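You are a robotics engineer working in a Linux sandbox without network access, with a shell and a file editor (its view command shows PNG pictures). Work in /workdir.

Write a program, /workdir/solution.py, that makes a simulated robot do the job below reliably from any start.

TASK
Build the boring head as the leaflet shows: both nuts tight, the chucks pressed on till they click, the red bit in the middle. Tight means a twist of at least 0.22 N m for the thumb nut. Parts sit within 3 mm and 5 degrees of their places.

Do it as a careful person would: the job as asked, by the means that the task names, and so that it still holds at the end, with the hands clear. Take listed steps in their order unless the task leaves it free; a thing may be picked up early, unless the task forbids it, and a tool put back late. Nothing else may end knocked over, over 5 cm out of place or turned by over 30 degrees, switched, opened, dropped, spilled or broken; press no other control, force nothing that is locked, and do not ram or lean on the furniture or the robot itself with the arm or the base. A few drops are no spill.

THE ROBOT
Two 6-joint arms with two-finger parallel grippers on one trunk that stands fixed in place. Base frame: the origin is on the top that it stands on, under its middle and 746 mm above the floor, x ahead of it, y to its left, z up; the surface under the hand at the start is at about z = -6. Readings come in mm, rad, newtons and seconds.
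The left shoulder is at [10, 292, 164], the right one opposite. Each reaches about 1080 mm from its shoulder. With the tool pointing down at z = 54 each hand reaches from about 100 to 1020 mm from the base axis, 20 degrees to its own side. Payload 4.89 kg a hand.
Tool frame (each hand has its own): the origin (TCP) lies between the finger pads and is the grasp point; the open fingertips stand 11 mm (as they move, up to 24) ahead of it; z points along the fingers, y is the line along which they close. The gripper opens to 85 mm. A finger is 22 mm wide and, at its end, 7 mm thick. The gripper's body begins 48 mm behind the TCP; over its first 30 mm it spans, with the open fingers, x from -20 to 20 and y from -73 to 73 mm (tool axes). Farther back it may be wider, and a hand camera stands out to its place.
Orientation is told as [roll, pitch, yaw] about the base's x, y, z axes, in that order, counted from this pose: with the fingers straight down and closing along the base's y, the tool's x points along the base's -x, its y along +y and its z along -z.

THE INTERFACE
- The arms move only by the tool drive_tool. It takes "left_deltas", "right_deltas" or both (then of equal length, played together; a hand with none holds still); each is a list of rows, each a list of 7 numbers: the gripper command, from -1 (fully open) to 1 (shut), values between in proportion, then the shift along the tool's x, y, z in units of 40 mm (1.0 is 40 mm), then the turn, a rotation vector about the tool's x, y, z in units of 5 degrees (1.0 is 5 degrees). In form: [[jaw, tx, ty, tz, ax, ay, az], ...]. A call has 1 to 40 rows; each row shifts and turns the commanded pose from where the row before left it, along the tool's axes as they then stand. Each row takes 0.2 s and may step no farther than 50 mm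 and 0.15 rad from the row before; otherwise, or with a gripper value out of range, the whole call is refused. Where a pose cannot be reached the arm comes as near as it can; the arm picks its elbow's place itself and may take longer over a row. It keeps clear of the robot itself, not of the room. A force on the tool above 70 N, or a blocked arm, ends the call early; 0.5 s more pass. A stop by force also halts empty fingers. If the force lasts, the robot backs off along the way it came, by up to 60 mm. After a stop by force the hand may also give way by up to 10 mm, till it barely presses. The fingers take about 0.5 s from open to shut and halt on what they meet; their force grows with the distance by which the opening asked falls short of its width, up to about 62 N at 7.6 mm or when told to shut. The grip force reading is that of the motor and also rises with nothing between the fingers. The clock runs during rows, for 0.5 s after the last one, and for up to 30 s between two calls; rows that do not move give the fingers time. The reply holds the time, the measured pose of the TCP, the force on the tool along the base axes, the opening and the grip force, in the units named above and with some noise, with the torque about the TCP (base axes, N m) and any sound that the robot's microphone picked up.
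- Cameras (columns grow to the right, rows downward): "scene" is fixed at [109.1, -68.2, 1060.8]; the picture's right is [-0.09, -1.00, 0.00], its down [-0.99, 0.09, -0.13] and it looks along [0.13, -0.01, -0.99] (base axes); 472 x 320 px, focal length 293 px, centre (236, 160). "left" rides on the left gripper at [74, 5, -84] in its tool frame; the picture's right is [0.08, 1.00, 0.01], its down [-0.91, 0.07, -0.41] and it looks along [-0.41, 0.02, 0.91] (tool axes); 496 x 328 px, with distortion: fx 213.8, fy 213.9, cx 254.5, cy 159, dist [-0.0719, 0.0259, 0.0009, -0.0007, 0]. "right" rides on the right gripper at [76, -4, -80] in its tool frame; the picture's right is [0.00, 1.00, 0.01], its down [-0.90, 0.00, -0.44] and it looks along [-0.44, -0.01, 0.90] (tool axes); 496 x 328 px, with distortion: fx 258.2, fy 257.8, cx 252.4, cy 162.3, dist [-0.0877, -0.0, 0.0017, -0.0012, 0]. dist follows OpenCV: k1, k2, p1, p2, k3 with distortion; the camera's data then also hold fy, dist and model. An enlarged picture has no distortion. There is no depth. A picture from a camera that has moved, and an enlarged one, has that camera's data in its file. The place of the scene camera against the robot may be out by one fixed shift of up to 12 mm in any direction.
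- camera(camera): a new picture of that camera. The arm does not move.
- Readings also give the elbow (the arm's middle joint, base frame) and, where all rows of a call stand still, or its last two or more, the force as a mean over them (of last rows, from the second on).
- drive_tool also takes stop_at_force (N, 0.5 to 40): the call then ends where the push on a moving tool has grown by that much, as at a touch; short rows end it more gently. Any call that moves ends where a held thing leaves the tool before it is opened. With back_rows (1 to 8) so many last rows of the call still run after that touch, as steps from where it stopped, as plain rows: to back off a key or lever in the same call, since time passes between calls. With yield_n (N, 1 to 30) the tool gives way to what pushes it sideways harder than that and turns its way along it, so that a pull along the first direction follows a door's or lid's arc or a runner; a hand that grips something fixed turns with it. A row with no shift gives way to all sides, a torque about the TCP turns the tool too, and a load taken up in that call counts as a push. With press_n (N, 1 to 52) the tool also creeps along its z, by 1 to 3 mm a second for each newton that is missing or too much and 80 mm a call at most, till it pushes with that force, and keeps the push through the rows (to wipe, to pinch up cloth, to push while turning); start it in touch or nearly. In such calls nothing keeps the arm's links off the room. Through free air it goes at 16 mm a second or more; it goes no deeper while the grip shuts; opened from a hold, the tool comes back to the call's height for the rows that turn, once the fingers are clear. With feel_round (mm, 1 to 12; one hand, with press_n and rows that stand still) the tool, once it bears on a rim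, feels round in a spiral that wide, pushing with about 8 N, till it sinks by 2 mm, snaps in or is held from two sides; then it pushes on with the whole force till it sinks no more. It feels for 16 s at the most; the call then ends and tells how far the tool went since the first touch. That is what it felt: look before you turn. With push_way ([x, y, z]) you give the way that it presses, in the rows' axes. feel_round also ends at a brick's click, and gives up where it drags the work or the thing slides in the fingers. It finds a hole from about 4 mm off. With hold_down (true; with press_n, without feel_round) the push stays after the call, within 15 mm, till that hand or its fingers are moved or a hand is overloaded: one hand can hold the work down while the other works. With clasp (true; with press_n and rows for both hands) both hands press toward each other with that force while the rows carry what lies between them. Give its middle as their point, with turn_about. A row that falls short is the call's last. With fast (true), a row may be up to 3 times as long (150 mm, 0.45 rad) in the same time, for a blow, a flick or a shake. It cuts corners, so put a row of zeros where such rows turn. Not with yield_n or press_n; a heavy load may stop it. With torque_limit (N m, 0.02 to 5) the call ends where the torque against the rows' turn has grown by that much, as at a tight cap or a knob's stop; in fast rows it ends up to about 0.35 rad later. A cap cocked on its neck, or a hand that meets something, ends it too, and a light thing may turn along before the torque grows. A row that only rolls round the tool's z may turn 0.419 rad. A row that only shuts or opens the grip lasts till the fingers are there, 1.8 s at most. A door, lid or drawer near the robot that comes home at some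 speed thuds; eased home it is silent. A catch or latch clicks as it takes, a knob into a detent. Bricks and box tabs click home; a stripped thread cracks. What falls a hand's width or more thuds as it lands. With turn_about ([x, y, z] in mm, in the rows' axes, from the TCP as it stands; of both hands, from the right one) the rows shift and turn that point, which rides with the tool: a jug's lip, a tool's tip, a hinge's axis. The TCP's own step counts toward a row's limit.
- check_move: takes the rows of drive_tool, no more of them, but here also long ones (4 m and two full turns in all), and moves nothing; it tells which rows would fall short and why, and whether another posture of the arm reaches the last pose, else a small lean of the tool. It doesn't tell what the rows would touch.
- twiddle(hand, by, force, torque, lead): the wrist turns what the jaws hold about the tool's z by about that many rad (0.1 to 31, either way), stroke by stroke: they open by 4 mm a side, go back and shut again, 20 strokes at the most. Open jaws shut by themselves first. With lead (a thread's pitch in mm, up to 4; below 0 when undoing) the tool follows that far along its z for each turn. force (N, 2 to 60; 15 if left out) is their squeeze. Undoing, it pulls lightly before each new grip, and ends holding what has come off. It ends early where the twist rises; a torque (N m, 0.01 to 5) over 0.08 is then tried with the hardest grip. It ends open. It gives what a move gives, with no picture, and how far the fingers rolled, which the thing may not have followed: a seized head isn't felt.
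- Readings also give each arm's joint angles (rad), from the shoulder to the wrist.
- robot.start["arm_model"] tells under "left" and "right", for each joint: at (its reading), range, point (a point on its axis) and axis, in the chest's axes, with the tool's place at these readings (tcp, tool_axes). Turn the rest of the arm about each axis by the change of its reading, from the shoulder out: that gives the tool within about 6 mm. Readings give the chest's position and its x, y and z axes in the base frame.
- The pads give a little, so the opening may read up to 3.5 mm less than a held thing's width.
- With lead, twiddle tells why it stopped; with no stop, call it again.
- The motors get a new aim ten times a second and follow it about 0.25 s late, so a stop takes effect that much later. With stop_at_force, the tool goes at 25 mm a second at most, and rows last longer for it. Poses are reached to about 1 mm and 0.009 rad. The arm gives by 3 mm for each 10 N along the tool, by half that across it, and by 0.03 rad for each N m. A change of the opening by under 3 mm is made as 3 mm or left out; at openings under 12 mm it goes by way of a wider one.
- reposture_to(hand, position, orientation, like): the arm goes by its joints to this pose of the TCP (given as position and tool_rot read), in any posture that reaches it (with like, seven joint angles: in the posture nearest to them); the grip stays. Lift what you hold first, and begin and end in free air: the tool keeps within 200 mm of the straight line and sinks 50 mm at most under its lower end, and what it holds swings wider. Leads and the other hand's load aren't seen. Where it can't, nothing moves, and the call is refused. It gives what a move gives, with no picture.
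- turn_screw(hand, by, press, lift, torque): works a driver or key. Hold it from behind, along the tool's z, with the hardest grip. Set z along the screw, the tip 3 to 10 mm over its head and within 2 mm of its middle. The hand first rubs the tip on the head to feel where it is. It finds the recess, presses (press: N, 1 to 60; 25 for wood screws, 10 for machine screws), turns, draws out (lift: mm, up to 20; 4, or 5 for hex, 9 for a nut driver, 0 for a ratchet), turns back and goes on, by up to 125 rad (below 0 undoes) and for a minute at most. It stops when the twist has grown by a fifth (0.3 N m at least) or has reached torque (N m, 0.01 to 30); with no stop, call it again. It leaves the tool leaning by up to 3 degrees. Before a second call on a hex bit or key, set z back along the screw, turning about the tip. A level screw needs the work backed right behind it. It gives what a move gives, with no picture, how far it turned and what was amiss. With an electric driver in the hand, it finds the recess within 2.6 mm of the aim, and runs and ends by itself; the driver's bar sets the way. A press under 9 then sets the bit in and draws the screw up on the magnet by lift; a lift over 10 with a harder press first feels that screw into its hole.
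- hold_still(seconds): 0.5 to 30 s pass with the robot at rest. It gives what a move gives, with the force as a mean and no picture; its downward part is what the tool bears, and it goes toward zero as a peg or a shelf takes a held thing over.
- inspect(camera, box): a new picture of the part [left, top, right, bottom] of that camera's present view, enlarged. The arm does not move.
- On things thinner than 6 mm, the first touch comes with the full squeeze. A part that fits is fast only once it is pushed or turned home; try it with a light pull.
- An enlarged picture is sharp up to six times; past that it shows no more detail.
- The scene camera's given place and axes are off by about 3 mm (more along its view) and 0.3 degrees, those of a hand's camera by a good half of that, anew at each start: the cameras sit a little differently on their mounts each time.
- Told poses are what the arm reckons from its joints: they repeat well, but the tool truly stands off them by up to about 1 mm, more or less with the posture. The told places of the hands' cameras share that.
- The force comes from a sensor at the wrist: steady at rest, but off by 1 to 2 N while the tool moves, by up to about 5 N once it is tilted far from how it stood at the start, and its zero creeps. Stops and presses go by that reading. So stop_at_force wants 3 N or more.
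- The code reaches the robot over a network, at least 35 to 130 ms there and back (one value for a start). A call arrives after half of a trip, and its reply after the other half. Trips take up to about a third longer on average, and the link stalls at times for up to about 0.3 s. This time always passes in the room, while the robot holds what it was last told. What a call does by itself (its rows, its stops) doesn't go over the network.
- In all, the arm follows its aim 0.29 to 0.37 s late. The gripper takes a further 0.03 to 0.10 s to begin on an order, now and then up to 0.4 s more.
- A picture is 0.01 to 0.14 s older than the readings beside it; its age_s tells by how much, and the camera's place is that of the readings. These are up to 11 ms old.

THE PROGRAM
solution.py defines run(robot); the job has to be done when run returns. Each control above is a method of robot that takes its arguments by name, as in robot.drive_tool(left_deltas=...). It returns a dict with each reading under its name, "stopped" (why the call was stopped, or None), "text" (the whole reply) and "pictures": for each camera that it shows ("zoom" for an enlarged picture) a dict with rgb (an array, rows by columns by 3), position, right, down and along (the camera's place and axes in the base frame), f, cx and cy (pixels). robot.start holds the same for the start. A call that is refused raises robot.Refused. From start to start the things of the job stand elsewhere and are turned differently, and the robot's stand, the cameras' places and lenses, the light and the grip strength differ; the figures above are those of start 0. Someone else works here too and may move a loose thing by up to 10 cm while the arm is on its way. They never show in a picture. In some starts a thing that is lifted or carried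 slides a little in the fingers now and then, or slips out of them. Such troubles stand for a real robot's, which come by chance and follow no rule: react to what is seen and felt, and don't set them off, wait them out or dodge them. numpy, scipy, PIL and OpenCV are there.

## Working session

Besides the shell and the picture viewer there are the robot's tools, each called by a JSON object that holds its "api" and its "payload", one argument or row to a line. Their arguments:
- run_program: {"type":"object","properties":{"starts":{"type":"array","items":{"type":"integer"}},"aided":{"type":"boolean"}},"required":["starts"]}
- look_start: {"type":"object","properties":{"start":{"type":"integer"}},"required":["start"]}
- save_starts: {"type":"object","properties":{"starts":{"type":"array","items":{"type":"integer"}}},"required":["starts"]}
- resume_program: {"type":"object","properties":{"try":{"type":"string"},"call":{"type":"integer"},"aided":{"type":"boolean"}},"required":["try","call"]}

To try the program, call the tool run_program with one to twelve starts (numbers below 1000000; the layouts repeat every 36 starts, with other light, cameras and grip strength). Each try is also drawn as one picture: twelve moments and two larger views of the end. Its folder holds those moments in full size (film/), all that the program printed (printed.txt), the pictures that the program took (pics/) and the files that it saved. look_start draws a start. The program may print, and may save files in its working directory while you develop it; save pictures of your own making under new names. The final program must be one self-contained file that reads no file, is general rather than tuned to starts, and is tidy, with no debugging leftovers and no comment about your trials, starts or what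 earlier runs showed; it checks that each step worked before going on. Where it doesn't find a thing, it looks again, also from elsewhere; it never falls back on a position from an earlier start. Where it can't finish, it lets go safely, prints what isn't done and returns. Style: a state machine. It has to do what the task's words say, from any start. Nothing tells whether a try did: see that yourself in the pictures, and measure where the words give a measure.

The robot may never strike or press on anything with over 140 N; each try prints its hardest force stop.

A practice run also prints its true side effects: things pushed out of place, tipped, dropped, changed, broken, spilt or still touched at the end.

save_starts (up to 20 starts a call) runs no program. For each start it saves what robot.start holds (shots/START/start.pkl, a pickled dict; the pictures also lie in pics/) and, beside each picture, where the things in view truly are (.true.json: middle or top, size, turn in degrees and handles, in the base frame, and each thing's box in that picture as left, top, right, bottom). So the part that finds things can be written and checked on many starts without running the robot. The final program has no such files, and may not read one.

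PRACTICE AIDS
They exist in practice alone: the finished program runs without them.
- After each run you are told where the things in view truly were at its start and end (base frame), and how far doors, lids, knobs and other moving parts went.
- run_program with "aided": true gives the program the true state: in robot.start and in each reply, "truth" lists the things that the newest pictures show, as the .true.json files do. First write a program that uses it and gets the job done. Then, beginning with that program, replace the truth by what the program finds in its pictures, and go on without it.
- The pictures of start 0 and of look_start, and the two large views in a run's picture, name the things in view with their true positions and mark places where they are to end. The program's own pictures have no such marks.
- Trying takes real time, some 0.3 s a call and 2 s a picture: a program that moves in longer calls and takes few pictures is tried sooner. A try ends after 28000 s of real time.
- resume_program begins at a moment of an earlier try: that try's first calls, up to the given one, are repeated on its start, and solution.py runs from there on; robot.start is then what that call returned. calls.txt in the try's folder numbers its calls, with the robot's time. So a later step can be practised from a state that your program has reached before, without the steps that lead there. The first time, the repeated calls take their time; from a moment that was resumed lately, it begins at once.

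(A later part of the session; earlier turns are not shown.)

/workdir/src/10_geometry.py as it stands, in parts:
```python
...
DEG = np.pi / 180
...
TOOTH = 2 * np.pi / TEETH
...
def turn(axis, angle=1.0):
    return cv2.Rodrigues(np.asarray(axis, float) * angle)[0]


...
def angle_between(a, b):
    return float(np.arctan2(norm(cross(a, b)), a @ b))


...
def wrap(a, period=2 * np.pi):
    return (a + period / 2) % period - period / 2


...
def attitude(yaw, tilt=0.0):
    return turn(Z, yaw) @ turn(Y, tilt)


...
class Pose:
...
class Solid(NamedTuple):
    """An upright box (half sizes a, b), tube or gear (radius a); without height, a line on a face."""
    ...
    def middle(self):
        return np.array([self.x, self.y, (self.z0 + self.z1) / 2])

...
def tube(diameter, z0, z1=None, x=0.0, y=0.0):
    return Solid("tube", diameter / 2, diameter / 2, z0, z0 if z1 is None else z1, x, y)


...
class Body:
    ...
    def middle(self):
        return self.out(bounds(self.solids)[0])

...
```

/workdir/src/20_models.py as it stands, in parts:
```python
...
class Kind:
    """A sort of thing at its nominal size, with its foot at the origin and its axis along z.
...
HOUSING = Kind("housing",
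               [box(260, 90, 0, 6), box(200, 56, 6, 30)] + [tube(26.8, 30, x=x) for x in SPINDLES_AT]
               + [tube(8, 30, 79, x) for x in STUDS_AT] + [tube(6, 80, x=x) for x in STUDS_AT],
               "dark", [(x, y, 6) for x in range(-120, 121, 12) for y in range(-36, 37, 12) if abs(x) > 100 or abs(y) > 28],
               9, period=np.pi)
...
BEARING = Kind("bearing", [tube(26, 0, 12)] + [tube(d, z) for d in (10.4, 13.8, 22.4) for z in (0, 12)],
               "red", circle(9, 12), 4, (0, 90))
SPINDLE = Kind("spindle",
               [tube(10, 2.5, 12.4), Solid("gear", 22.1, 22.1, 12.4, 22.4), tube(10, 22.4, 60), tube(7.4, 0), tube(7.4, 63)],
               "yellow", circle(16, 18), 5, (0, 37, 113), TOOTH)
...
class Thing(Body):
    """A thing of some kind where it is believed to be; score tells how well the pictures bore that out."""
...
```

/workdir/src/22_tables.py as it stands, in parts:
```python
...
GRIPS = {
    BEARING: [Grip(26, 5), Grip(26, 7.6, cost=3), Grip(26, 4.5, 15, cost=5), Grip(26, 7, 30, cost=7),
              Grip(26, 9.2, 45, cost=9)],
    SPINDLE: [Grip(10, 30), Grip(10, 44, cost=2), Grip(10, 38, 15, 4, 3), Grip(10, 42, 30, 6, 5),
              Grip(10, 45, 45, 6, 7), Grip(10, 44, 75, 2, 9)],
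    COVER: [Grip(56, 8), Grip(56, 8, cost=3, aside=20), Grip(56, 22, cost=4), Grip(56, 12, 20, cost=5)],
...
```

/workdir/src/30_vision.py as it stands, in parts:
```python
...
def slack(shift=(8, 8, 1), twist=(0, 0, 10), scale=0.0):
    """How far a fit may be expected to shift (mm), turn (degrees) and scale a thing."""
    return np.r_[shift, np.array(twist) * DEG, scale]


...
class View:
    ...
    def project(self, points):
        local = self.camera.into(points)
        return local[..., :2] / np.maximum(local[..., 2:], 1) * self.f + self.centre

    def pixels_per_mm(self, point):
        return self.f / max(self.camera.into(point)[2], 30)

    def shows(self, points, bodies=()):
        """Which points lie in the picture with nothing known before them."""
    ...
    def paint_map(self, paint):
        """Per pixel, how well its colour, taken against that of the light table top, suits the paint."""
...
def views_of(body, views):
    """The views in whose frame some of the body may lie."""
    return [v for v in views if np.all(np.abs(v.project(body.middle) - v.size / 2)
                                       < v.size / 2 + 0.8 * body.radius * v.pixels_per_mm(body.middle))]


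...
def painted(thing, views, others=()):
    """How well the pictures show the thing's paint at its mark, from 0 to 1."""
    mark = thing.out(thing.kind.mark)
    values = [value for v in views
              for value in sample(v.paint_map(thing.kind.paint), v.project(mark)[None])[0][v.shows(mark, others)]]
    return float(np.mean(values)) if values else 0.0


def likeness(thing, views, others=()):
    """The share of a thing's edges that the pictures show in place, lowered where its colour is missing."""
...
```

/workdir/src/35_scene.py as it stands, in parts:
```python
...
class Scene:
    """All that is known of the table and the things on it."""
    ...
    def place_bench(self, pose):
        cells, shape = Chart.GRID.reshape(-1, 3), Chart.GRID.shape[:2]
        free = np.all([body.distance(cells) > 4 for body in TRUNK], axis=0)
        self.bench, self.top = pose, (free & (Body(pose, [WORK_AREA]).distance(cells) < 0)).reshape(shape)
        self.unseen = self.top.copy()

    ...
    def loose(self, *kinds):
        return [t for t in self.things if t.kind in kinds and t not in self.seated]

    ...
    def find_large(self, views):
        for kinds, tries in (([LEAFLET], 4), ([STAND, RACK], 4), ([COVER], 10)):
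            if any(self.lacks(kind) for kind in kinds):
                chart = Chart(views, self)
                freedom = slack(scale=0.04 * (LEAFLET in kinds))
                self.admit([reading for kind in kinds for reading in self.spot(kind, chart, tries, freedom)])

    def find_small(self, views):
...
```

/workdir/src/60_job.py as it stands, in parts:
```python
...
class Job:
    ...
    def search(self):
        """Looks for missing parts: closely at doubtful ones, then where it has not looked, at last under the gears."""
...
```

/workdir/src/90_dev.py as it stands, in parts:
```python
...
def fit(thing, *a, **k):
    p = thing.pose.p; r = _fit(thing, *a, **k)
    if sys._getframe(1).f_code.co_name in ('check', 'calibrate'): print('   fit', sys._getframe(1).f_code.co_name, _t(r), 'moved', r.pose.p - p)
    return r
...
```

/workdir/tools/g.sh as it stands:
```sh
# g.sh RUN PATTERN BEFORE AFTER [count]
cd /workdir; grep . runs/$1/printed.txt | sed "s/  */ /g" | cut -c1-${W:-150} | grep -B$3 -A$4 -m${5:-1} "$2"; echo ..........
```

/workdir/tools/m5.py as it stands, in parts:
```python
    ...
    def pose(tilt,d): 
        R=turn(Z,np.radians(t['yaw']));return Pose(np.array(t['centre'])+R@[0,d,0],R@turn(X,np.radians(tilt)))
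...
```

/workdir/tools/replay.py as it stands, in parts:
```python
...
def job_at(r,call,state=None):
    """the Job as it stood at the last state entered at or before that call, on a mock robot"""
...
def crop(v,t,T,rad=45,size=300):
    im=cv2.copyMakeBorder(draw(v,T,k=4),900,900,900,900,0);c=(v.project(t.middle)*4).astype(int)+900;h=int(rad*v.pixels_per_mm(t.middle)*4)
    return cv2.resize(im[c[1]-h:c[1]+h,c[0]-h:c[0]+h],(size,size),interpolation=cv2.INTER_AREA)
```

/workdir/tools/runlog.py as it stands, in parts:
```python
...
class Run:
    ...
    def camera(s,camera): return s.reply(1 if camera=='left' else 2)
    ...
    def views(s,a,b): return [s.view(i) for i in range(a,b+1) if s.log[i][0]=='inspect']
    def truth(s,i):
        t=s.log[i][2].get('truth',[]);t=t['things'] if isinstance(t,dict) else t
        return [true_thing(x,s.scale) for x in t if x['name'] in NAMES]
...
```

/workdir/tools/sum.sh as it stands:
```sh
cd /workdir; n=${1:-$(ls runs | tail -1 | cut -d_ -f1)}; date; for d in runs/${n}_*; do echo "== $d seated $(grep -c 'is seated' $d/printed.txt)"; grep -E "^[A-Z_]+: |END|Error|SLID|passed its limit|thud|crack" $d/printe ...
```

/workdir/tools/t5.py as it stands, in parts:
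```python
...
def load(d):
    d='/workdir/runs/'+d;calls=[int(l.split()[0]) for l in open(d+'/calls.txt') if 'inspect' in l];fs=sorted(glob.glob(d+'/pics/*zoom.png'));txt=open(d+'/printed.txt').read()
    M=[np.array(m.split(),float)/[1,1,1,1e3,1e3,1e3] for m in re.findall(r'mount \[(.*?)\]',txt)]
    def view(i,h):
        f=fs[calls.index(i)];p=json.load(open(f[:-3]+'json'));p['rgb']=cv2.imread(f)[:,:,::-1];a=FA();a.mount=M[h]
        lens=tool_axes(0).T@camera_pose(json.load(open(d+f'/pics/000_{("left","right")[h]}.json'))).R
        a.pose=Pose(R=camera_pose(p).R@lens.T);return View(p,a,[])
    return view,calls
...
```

```bash
cd /workdir && sh tools/sum.sh 019 | cut -c1-140; grep -l "confirm False red bit" runs/019*/printed.txt; grep -h "confirm True spindle 0.5" runs/01[459]*/printed.txt | cut -c1-150
```

```text
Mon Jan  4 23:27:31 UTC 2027
== runs/019_start1 seated 10
1 PICK: the fingers met something over the bearing
1 PICK: the spindle has slipped from the fingers
1   #592 dr  p[ 356.3 -178.9   51.5] F[1 1 0] o0.0 the force on the tool passed its limit at 70 N (the readings are from after the stop) 
1 PICK: the fingers shut to 0.0 mm, which is not the washer's width
1   #667 dr  p[210.  110.1 135.7] F[0 1 0] o0.0 the held thing left the tool ['heard: thud']
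1 INSERT: the nut has slipped from the fingers
1 APPROACH: the left hand has no way to take the nut
1 APPROACH: the right hand has no way to take the nut
1 APPROACH: the left hand has no way to take the nut
1 APPROACH: the right hand has no way to take the nut
1 APPROACH: the left hand has no way to take the nut
1 APPROACH: the right hand has no way to take the nut
1     if s.t > 2300 or len(s.log) > 1800 or 'JOB' in globals() and (len(JOB.troubles) > 9 or JOB.steps > 70): raise SystemError('dev limit')
1 SystemError: dev limit
1 END sim 1410s real 1631s cpu 167s
== runs/019_start10 seated 13
1 APPROACH: the right hand has no way to take the chuck
1 APPROACH: the left hand has no way to take the chuck
1 APPROACH: the right hand has no way to take the chuck
2 APPROACH: the left hand has no way to take the chuck
2 APPROACH: the right hand has no way to take the chuck
2 APPROACH: the left hand has no way to take the chuck
1 APPROACH: the right hand has no way to take the chuck
1     if s.t > 2300 or len(s.log) > 1800 or 'JOB' in globals() and (len(JOB.troubles) > 9 or JOB.steps > 70): raise SystemError('dev limit')
1 SystemError: dev limit
1 END sim 1424s real 1773s cpu 172s
== runs/019_start13 seated 12
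1 PICK: the fingers shut to 0.0 mm, which is not the bearing's width
6    SLID
9 LAY_DOWN: there is no place to lay the chuck
1     if s.t > 2300 or len(s.log) > 1800 or 'JOB' in globals() and (len(JOB.troubles) > 9 or JOB.steps > 70): raise SystemError('dev limit')
1 SystemError: dev limit
1 END sim 1295s real 1639s cpu 139s
== runs/019_start2 seated 13
10 EXAMINE: there is no place from which to see the chuck
1     if s.t > 2300 or len(s.log) > 1800 or 'JOB' in globals() and (len(JOB.troubles) > 9 or JOB.steps > 70): raise SystemError('dev limit')
1 SystemError: dev limit
1 END sim 1185s real 1548s cpu 133s
== runs/019_start4 seated 17
1 PICK: the fingers shut to 0.0 mm, which is not the bearing's width
1 END sim 1691s real 2037s cpu 183s
== runs/019_start5 seated 13
1    SLID
1 PICK: the chuck has slipped from the fingers
1 APPROACH: the right hand has no way to take the chuck
1 PICK: the chuck has slipped from the fingers
1 APPROACH: the right hand has no way to take the chuck
1 APPROACH: the left hand has no way to take the chuck
1 APPROACH: the right hand has no way to take the chuck
1 APPROACH: the left hand has no way to take the chuck
1 APPROACH: the right hand has no way to take the chuck
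1 APPROACH: the left hand has no way to take the chuck
1 APPROACH: the right hand has no way to take the chuck
1     if s.t > 2300 or len(s.log) > 1800 or 'JOB' in globals() and (len(JOB.troubles) > 9 or JOB.steps > 70): raise SystemError('dev limit')
1 SystemError: dev limit
1 END sim 1614s real 1931s cpu 199s
== runs/019_start8 seated 2
1   #186 dr  p[244.2 144.1 128.6] F[0 0 0] o0.0 the held thing left the tool ['heard: thud']
1 INSERT: the bearing has slipped from the fingers
1 APPROACH: the left hand has no way to take the bearing
1     if s.t > 2300 or len(s.log) > 1800 or 'JOB' in globals() and (len(JOB.troubles) > 9 or JOB.steps > 70): raise SystemError('dev limit')
1 SystemError: dev limit
1 END sim 806s real 1017s cpu 137s
== runs/019_start9 seated 17
2 PICK: the fingers met something over the nut
1 PICK: the fingers shut to 14.0 mm, which is not the nut's width
3 PICK: the fingers met something over the nut
1 APPROACH: the right hand has no way to take the chuck
4    SLID
1 END sim 2083s real 2483s cpu 313s
   confirm True spindle 0.59 [ 172.6 -129.7   27.4] t0 y5 moved [-1.5  0.3 -8.2]
   confirm True spindle 0.51 [501.5 354.1  25.8] t37 y-112 moved [ 2.2 -1.5  0.7] TRUE[-0.5 -0.1 -0.8] t37
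   confirm True spindle 0.51 [501.6 354.2  25.8] t37 y-112 moved [0.1 0.1 0. ] TRUE[-0.6 -0.2 -0.8] t37
   confirm True spindle 0.51 [313.   16.3  49.8] t0 y2 moved [-0.1 -0.8  1.1] TRUE[-0.  -0.3 -4.8] t0
   confirm True spindle 0.51 [138.9 -10.4  15.5] t113 y155 moved [-0.1 -0.2  0.6] TRUE[-0.9  0.4 -0.5] t114
   confirm True spindle 0.51 [138.5 -10.1  15.5] t113 y155 moved [-0.4  0.2  0. ] TRUE[-0.5  0.1 -0.5] t114
   confirm True spindle 0.51 [138.7 -10.4  15.5] t113 y155 moved [ 0.2 -0.2  0. ] TRUE[-0.7  0.4 -0.5] t114
   confirm True spindle 0.58 [369.1 287.5  15.5] t113 y-164 moved [1.4 0.3 0.8] TRUE[-1.1 -0.5 -0.5] t113
   confirm True spindle 0.57 [369.2 287.5  15.5] t113 y-164 moved [0. 0. 0.] TRUE[-1.2 -0.5 -0.5] t113
```

```bash
cd /workdir; grep -c "confirm False red bit" runs/01[459]*/printed.txt | grep -v ":0"; grep -n "confirm True spindle 0.5\|confirm False spindle" runs/01[459]*/printed.txt | cut -c1-160; for d in runs/01[2-9]_*; do echo $d $(grep -m1 -n ">EXAMINE\|>SEARCH" $d/printed.txt) $(ls $d/scenes.pkl 2>/dev/null); done
```

```text
runs/015_start6/printed.txt:23
runs/014_start10/printed.txt:171:   confirm True spindle 0.59 [ 172.6 -129.7   27.4] t0 y5 moved [-1.5  0.3 -8.2]
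runs/015_start11/printed.txt:147:   confirm False spindle 0.78 [474.7 311.6  28.6] t0 y1 moved [0. 0. 0.] TRUE[26.3 42.4 -3.6] t37
runs/015_start11/printed.txt:152:   confirm True spindle 0.51 [501.5 354.1  25.8] t37 y-112 moved [ 2.2 -1.5  0.7] TRUE[-0.5 -0.1 -0.8] t37
runs/015_start11/printed.txt:157:   confirm True spindle 0.51 [501.6 354.2  25.8] t37 y-112 moved [0.1 0.1 0. ] TRUE[-0.6 -0.2 -0.8] t37
runs/015_start2/printed.txt:180:   confirm False spindle 0.58 [489.3 394.1  22. ] t0 y4 moved [0. 0. 0.] TRUE[54.7 23.9 -3. ] t37
runs/015_start2/printed.txt:300:   confirm True spindle 0.51 [313.   16.3  49.8] t0 y2 moved [-0.1 -0.8  1.1] TRUE[-0.  -0.3 -4.8] t0
runs/019_start1/printed.txt:123:   confirm False spindle 0.71 [186.1 -34.3  32.9] t0 y9 moved [0. 0. 0.] TRUE[-48.1  24.3 -17.9] t114
runs/019_start1/printed.txt:129:   confirm False spindle 0.51 [139.8  -8.3  14.7] t113 y157 moved [0. 0. 0.] TRUE[-1.8 -1.7  0.3] t114
runs/019_start1/printed.txt:133:   confirm False spindle 0.49 [139.9  -7.   14.6] t113 y153 moved [0. 0. 0.] TRUE[-1.9 -3.   0.4] t114
runs/019_start1/printed.txt:141:   confirm True spindle 0.51 [138.9 -10.4  15.5] t113 y155 moved [-0.1 -0.2  0.6] TRUE[-0.9  0.4 -0.5] t114
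runs/019_start1/printed.txt:145:   confirm True spindle 0.51 [138.5 -10.1  15.5] t113 y155 moved [-0.4  0.2  0. ] TRUE[-0.5  0.1 -0.5] t114
runs/019_start1/printed.txt:148:   confirm True spindle 0.51 [138.7 -10.4  15.5] t113 y155 moved [ 0.2 -0.2  0. ] TRUE[-0.7  0.4 -0.5] t114
runs/019_start1/printed.txt:219:   confirm True spindle 0.58 [369.1 287.5  15.5] t113 y-164 moved [1.4 0.3 0.8] TRUE[-1.1 -0.5 -0.5] t113
runs/019_start1/printed.txt:222:   confirm True spindle 0.57 [369.2 287.5  15.5] t113 y-164 moved [0. 0. 0.] TRUE[-1.2 -0.5 -0.5] t113
runs/019_start1/printed.txt:247:   confirm False spindle 0.68 [372.6 264.2  27.5] t37 y59 moved [0. 0. 0.] TRUE[ 3.4 16.8 -0.5] t37
runs/012_start19
runs/013_start12
runs/013_start14
runs/013_start19
runs/014_start0 18:153s #95 >EXAMINE r bearing
runs/014_start10 18:127s #95 >EXAMINE r bearing
runs/014_start2 18:124s #94 >EXAMINE r bearing
runs/015_start0 18:138s #95 >EXAMINE r bearing
runs/015_start10 18:125s #95 >EXAMINE r bearing
runs/015_start11 18:135s #95 >EXAMINE r bearing
runs/015_start2 18:120s #94 >EXAMINE r bearing
runs/015_start3 18:126s #94 >SEARCH r
runs/015_start6 18:122s #94 >EXAMINE r bearing
runs/016_start10
runs/017_start10
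runs/018_start3
runs/019_start1 17:138s #97 >EXAMINE r bearing runs/019_start1/scenes.pkl
runs/019_start10 17:134s #97 >EXAMINE r bearing runs/019_start10/scenes.pkl
runs/019_start13 17:145s #97 >EXAMINE r bearing runs/019_start13/scenes.pkl
runs/019_start2 17:129s #96 >EXAMINE r bearing runs/019_start2/scenes.pkl
runs/019_start4 17:143s #97 >EXAMINE r bearing runs/019_start4/scenes.pkl
runs/019_start5 17:138s #97 >SEARCH r runs/019_start5/scenes.pkl
runs/019_start8 17:135s #97 >EXAMINE r bearing runs/019_start8/scenes.pkl
runs/019_start9 17:145s #97 >SEARCH r runs/019_start9/scenes.pklgrep: runs/012_start19/printed.txt: No such file or directory
```

```bash
cd /workdir && export OMP_NUM_THREADS=1 OPENBLAS_NUM_THREADS=1; sh tools/g.sh 015_start6 "confirm False red bit" 8 14; sed -n '118,150p;216,250p' runs/019_start1/printed.txt | sed 's/  */ /g' | cut -c1-140 | grep -v plans
```

```text
1232s #640 >CHECK r black bit
 fit check black bit 0.63 [246.4 -1.4 124.7] t0 y69 moved [1.2 0.6 1.4]
The black bit at -39 mm is seated.
 checked TRUE[0.8 1. 0.7] t1
1234s #642 >CHOOSE r black bit
1234s #642 >EXAMINE r red bit
 plans 21 0.6s 1.8 (7.6, 38, 0, 0) o21 True
 plans 15 0.5s 5.4 (7.6, 42, 20, 4) o21 True
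 confirm False red bit 0.63 [ 263.9 -324.3 38.9] t0 y-0 moved [0. 0. 0.] 
1239s #645 >SEARCH r red bit
 found LACKS ['red bit']
1242s #651 >CHOOSE r red bit
1242s #651 >SEARCH r red bit
 found red bit 0.61 [ 263.9 -323.5 38.5] t0 y0 LACKS []
1248s #657 >CHOOSE r red bit
1248s #657 >EXAMINE r red bit
 plans 21 0.6s 1.8 (7.6, 38, 0, 0) o21 True
 plans 16 0.5s 5.5 (7.6, 42, 20, 4) o21 True
 confirm False red bit 0.61 [ 263.9 -323.5 38.5] t0 y0 moved [0. 0. 0.] TRUE[ 0.1 -0.5 -0.5] t0
1253s #660 >SEARCH r red bit
 found black bit 0.65 [ 267.6 -285.9 38.5] t0 y-0 LACKS ['red bit']
1256s #666 >CHOOSE r red bit
1256s #666 >SEARCH r red bit
..........
The bearing at +43 mm is seated.
 checked TRUE[0.5 0.3 0.2] t0
415s #252 >EXAMINE r spindle
 confirm False spindle 0.71 [186.1 -34.3 32.9] t0 y9 moved [0. 0. 0.] TRUE[-48.1 24.3 -17.9] t114
423s #260 >SEARCH r spindle
 found spindle 0.51 [139.8 -8.3 14.7] t113 y157 LACKS []
427s #266 >EXAMINE r spindle
 confirm False spindle 0.51 [139.8 -8.3 14.7] t113 y157 moved [0. 0. 0.] TRUE[-1.8 -1.7 0.3] t114
437s #272 >SEARCH r spindle
 found spindle 0.49 [139.9 -7. 14.6] t113 y153 LACKS ['spindle']
441s #278 >SEARCH r spindle
 confirm False spindle 0.49 [139.9 -7. 14.6] t113 y153 moved [0. 0. 0.] TRUE[-1.9 -3. 0.4] t114
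453s #286 >SEARCH r spindle
 found black bit 0.60 [ 369.8 -263.6 40.2] t0 y-0; black bit 0.58 [ 378.5 -305.8 40.2] t0 y-0 LACKS ['spindle']
458s #292 >SEARCH r spindle
 found LACKS ['spindle']
474s #300 >SEARCH l spindle
 found spindle 0.48 [138.9 -10.2 14.9] t113 y156 LACKS ['spindle']
478s #306 >SEARCH l spindle
 confirm True spindle 0.51 [138.9 -10.4 15.5] t113 y155 moved [-0.1 -0.2 0.6] TRUE[-0.9 0.4 -0.5] t114
488s #314 >EXAMINE l spindle
 confirm True spindle 0.51 [138.5 -10.1 15.5] t113 y155 moved [-0.4 0.2 0. ] TRUE[-0.5 0.1 -0.5] t114
494s #320 >APPROACH l spindle
 confirm True spindle 0.51 [138.7 -10.4 15.5] t113 y155 moved [ 0.2 -0.2 0. ] TRUE[-0.7 0.4 -0.5] t114
498s #323 >PICK l spindle
690s #440 >EXAMINE l spindle
 confirm True spindle 0.58 [369.1 287.5 15.5] t113 y-164 moved [1.4 0.3 0.8] TRUE[-1.1 -0.5 -0.5] t113
697s #446 >APPROACH l spindle
 confirm True spindle 0.57 [369.2 287.5 15.5] t113 y-164 moved [0. 0. 0.] TRUE[-1.2 -0.5 -0.5] t113
701s #449 >PICK l spindle
 #452 dr stop_5 p[394.1 294.8 27.8] F[ 2 0 -2] o24.5 
 inhand spindle 0.58 [ 0.1 -0.3 -0.2] rot [ 0.3 1.2 -0.2] TRUE[-1.2 -0.5 -0.5] t113
710s #455 >LAY_DOWN l spindle
 inhand spindle 0.60 [ 0.1 0. -0.4] rot [ 0. 1.4 -0.5] TRUE[ 0.4 0.6 -1.4] t37
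 #459 dr stop_4 p[365.2 252.2 56.4] F[-1 -1 2] o10.4 TOUCH 
720s #461 >EXAMINE l spindle
 confirm True spindle 0.68 [368.7 257.4 28.2] t37 y59 moved [ 0.6 0.5 -0. ] TRUE[ 0.3 -0.4 -1.2] t37
728s #467 >APPROACH l spindle
 confirm True spindle 0.68 [368.8 257.4 28.2] t37 y59 moved [0.1 0. 0. ] TRUE[ 0.2 -0.4 -1.2] t37
733s #470 >PICK l spindle
 #473 dr stop_5 p[375.9 269.4 44.6] F[ 2 1 -3] o25.2 
 inhand spindle 0.63 [-0. -0.1 -1.5] rot [-0.1 -0.1 -0.4] TRUE[ 0.2 -0.4 -1.2] t37
 #476 dr p[375.3 268.7 117.3] F[ 2 1 -3] o0.0 the held thing left the tool 
PICK: the spindle has slipped from the fingers
742s #476 >RECOVER l spindle
745s #478 >EXAMINE l spindle
 confirm False spindle 0.68 [372.6 264.2 27.5] t37 y59 moved [0. 0. 0.] TRUE[ 3.4 16.8 -0.5] t37
762s #486 >SEARCH r spindle
 found spindle 0.49 [377.1 281.4 27.3] t37 y78 LACKS ['spindle']
776s #494 >SEARCH l spindle
```

```bash
cd /workdir && export OMP_NUM_THREADS=1 OPENBLAS_NUM_THREADS=1; cat > out/t.py <<'E'
exec(open('/workdir/tools/replay.py').read())
ims=[]
r=Run('019_start1')
for a,b,c in((314,323,323),(440,449,449),(461,470,470)):
    j=job_at(r,c,'PICK');t=j.part
    for v in r.views(a,b):
        print(v.i,round(likeness(t,[v]),2),round(painted(t,[v]),2));ims+= [crop(v,t,[],45,400),crop(v,t,[t],45,400)][1:]
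r=Run('015_start6')
for v in r.views(657,660):
    t=Thing(RED_BIT,Pose([263.9,-323.5,38.5-35*r.scale]),r.scale);print(v.i,round(likeness(t,[v]),2),round(painted(t,[v]),2));ims.append(crop(v,t,[t],45,400))
while len(ims)%4:ims.append(0*ims[0])
cv2.imwrite('out/a.png',np.vstack([np.hstack(ims[i:i+4]) for i in range(0,len(ims),4)]))
E
python3 out/t.py
```

```text
314 0.33 0.88
317 0.44 0.8
320 0.33 0.88
323 0.45 0.83
440 0.0 0.0
443 0.53 0.85
446 0.51 0.88
449 0.49 0.82
464 0.67 0.88
467 0.58 1.0
470 0.64 0.86
657 0.55 0.98
660 0.25 0.0
```

View /workdir/out/a.png

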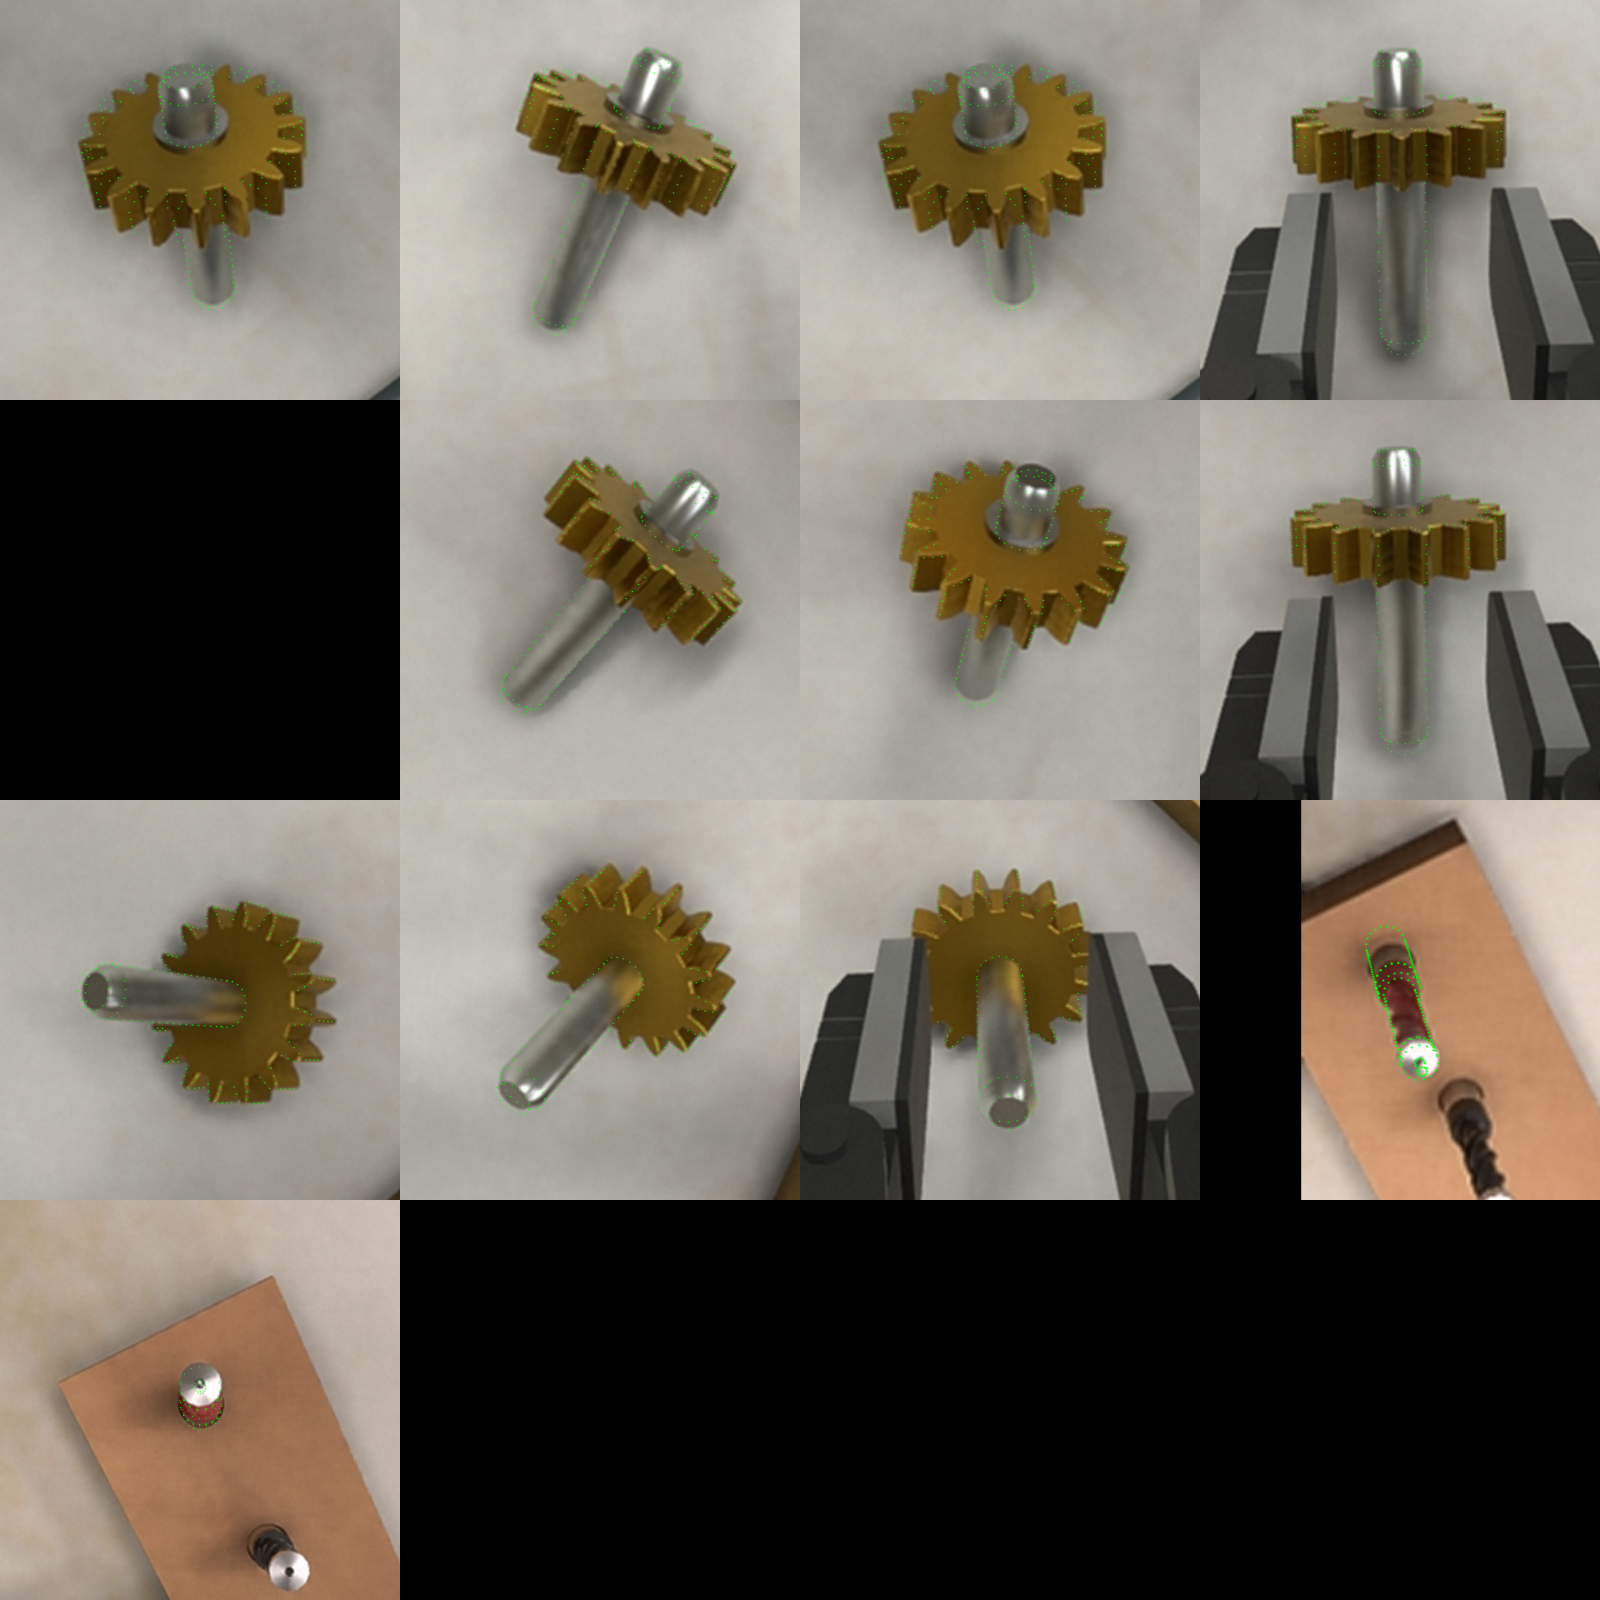

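```bash
cd /workdir && export OMP_NUM_THREADS=1 OPENBLAS_NUM_THREADS=1; cat > out/t.py <<'E'
exec(open('/workdir/tools/replay.py').read())
r=Run('019_start8')
for v in r.views(190,330):
    T=[t for t in r.truth(v.i) if t.kind is BEARING and t.pose.tilt>1]
    if T and v.shows(T[0].middle[None])[0]:
        t=T[0];c=v.project(t.middle).astype(int);h=int(16*v.pixels_per_mm(t.middle))
        print(v.i,round(angle_between(t.pose.z,v.camera.p-t.middle)/DEG),round(float(v.paint_map('red')[max(0,c[1]-h):c[1]+h,max(0,c[0]-h):c[0]+h].mean()),3),end=' | ')
print()
r=Run('019_start1')
S=[(job_at(r,c,'PICK').part,r.views(a,b)) for a,b,c in((314,323,323),(443,449,449),(461,470,470))]
S[0][0].pose=S[0][0].pose*Pose(R=turn(Z,TOOTH/2))
for g0,d,c0 in ((12.4,10,12),(12.4,16,11.4),(13,16,11.4),(13.4,16,11.4),(14,16,11.4),(13,15,11.4),(13,14,11.4),(13,15,10.8),(13,15,12)):
    K=Kind('s',[tube(10,2.5,c0),tube(d,c0,g0),Solid('gear',22.1,22.1,g0,22.4)]+list(SPINDLE.solids[2:]),'yellow',SPINDLE.mark,5)
    print(g0,d,c0,[round(float(fit(Thing(K,t.pose,t.scale),V,slack((1,1,1),(2,2,3)),(2,1.5)).score),3) for t,V in S])
E
python3 out/t.py
```

```text
194 92 0.043 | 197 109 0.0 | 203 89 0.0 | 216 87 0.063 | 217 87 0.082 | 220 86 0.001 | 223 101 0.059 | 231 87 0.0 | 234 112 0.0 | 239 87 0.0 | 240 87 0.001 | 241 87 0.001 | 242 87 0.001 | 246 87 0.065 | 253 87 0.0 | 256 112 0.0 | 261 87 0.0 | 262 87 0.002 | 263 87 0.001 | 264 87 0.001 | 268 87 0.064 | 275 86 0.0 | 278 112 0.0 | 283 87 0.0 | 284 87 0.001 | 285 87 0.001 | 286 87 0.002 | 290 87 0.059 | 297 87 0.0 | 300 112 0.0 | 305 87 0.0 | 306 87 0.001 | 307 87 0.001 | 308 87 0.001 | 312 87 0.061 | 319 87 0.0 | 322 112 0.0 | 327 87 0.0 | 328 87 0.001 | 329 87 0.001 | 330 87 0.001 | 
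12.4 10 12 [0.57, 0.546, 0.681]
12.4 16 11.4 [0.56, 0.544, 0.681]
13 16 11.4 [0.576, 0.559, 0.682]
13.4 16 11.4 [0.58, 0.563, 0.676]
14 16 11.4 [0.583, 0.556, 0.676]
13 15 11.4 [0.602, 0.588, 0.682]
13 14 11.4 [0.613, 0.596, 0.682]
13 15 10.8 [0.623, 0.603, 0.682]
13 15 12 [0.592, 0.571, 0.682]
```

```bash
cd /workdir && export OMP_NUM_THREADS=1 OPENBLAS_NUM_THREADS=1; cat > tools/bench.py <<'E'
# replays the survey pictures of runs and compares what is found with the truth
exec(open('/workdir/tools/replay.py').read())
def survey_of(name):
    r=Run(name);c=int(re.search(r'#(\d+) >CALIBRATE',r.txt)[1]);e=int(re.search(r'#(\d+) >(EXAMINE|SEARCH)',r.txt)[1])
    V=r.views(3,c);sc=Scene();sc.table,sc.scale=r.table,r.scale
    m=re.search(r'fit calibrate housing \S+ \[.*?\] t0 y(\S+)',r.txt)
    h=Thing(HOUSING,Pose(r.hp,attitude(float(m[1])*DEG)),r.scale);h.score=1;sc.things=[h]
    sc.place_bench(Pose(h.pose.p,attitude(wrap(h.pose.yaw-np.pi/2,np.pi))));sc.find_large(V)
    T=[]
    for i in range(0,e):
        T+=[t for t in r.truth(i) if not any(norm(u.middle-t.middle)<9 and u.kind is t.kind for u in T)]
    return r,V,sc,T
if __name__=='__main__':
  for name in sys.argv[1:]:
    r,V,sc,T=survey_of(name);R=[];ad=sc.admit;sc.admit=lambda x:(R.extend(x),ad(x));t0=time.time();sc.find_small(V)
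    ok=lambda t:any(u.kind is t.kind and norm(u.middle-t.middle)<6 for u in T)
    f=lambda t:f'{t.kind.name} {t.score:.2f} {t.middle.round()} t{t.pose.tilt/DEG:.0f}'
    print(name,len(T),f'{time.time()-t0:.0f}s','FALSE?',[f(t) for t in sc.loose(*GRIPS) if not ok(t)],'MISSED',[f(u) for u in T if not any(u.kind is t.kind and norm(u.middle-t.middle)<6 for t in sc.things)],flush=True)
    pickle.dump([(t.kind.name,ok(t),t.score,painted(t,views_of(t,V),sc.large),t.pose.tilt/DEG,t.middle) for t in R],open(f'out/bench_{name}.pkl','wb'))
E
(python3 tools/bench.py 015_start0 015_start3 015_start6 015_start11 019_start1 019_start2 014_start10 > out/b1.txt 2>&1 &  python3 tools/bench.py 019_start4 019_start5 019_start8 019_start9 019_start10 019_start13 > out/b2.txt 2>&1; wait); cat out/b1.txt out/b2.txt
cat > tools/stat2.py <<'E'
import glob,pickle,collections,numpy as np
D=collections.defaultdict(list)
for f in glob.glob('/workdir/out/bench_*.pkl'):
    for k,ok,s,p,t,m in pickle.load(open(f,'rb')):
        if s>.36: D[k,ok].append((s,p))
for k in sorted(D): a=np.array(D[k]);print(k,len(a),'score',np.percentile(a[:,0],[0,10,50,90,100]).round(2),'paint',np.percentile(a[:,1],[0,10,50,90,100]).round(2))
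E
python3 tools/stat2.py
```

```text
015_start0 17 29s FALSE? [] MISSED []
015_start3 16 49s FALSE? ['nut 0.80 [196. -64.   4.] t0'] MISSED []
015_start6 17 30s FALSE? [] MISSED []
015_start11 17 31s FALSE? [] MISSED []
019_start1 17 45s FALSE? ['nut 0.78 [ 442. -163.    5.] t0'] MISSED ['spindle 0.00 [137. -10.  15.] t113']
019_start2 16 30s FALSE? ['nut 0.79 [398. -25.   1.] t0', 'chuck 0.63 [  67. -490.    2.] t93'] MISSED ['chuck 0.00 [ 490. -152.    2.] t93']
Traceback (most recent call last):
  File "/workdir/tools/bench.py", line 15, in <module>
    r,V,sc,T=survey_of(name);R=[];ad=sc.admit;sc.admit=lambda x:(R.extend(x),ad(x));t0=time.time();sc.find_small(V)
             ~~~~~~~~~^^^^^^
  File "/workdir/tools/bench.py", line 4, in survey_of
    r=Run(name);c=int(re.search(r'#(\d+) >CALIBRATE',r.txt)[1]);e=int(re.search(r'#(\d+) >(EXAMINE|SEARCH)',r.txt)[1])
  File "<string>", line 6, in __init__
FileNotFoundError: [Errno 2] No such file or directory: '/workdir/runs/014_start10/log.pkl'
019_start4 16 32s FALSE? ['nut 0.80 [169. 292.   0.] t0'] MISSED []
019_start5 17 27s FALSE? ['chuck 0.41 [ -16. -327.    3.] t93'] MISSED ['chuck 0.00 [ 265. -334.    3.] t93']
019_start8 17 35s FALSE? [] MISSED []
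019_start9 17 30s FALSE? ['nut 0.68 [439. 111.   8.] t90'] MISSED ['chuck 0.00 [433. 118.   4.] t93', 'nut 0.00 [ 84. -39.   2.] t0']
019_start10 16 28s FALSE? ['nut 0.84 [282. 375.   3.] t0'] MISSED []
019_start13 16 32s FALSE? ['nut 0.81 [237. 183.   4.] t0'] MISSED []
('bearing', False) 25 score [0.36 0.37 0.43 0.57 0.63] paint [0.29 0.31 0.44 0.58 0.81]
('bearing', True) 40 score [0.43 0.63 0.74 0.81 0.89] paint [0.38 0.89 1.   1.   1.  ]
('black bit', False) 1 score [0.4 0.4 0.4 0.4 0.4] paint [0.15 0.15 0.15 0.15 0.15]
('black bit', True) 24 score [0.54 0.55 0.58 0.65 0.66] paint [0.33 0.45 0.84 0.94 0.98]
('chuck', False) 16 score [0.36 0.37 0.4  0.48 0.63] paint [0.94 0.95 1.   1.   1.  ]
('chuck', True) 36 score [0.41 0.55 0.63 0.66 0.72] paint [0.68 0.82 0.95 0.98 1.  ]
('nut', False) 41 score [0.36 0.37 0.41 0.79 0.84] paint [0.53 0.66 0.83 1.   1.  ]
('nut', True) 18 score [0.61 0.66 0.79 0.84 0.86] paint [0.59 0.66 0.91 1.   1.  ]
('red bit', True) 12 score [0.51 0.53 0.55 0.62 0.63] paint [0.44 0.56 0.8  0.91 0.96]
('spindle', True) 36 score [0.47 0.57 0.64 0.72 0.77] paint [0.66 0.82 0.9  0.95 0.98]
('washer', False) 48 score [0.36 0.37 0.4  0.46 0.52] paint [0.49 0.5  0.85 0.9  0.96]
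('washer', True) 24 score [0.61 0.66 0.72 0.78 0.8 ] paint [0.93 0.94 0.97 0.99 1.  ]
```

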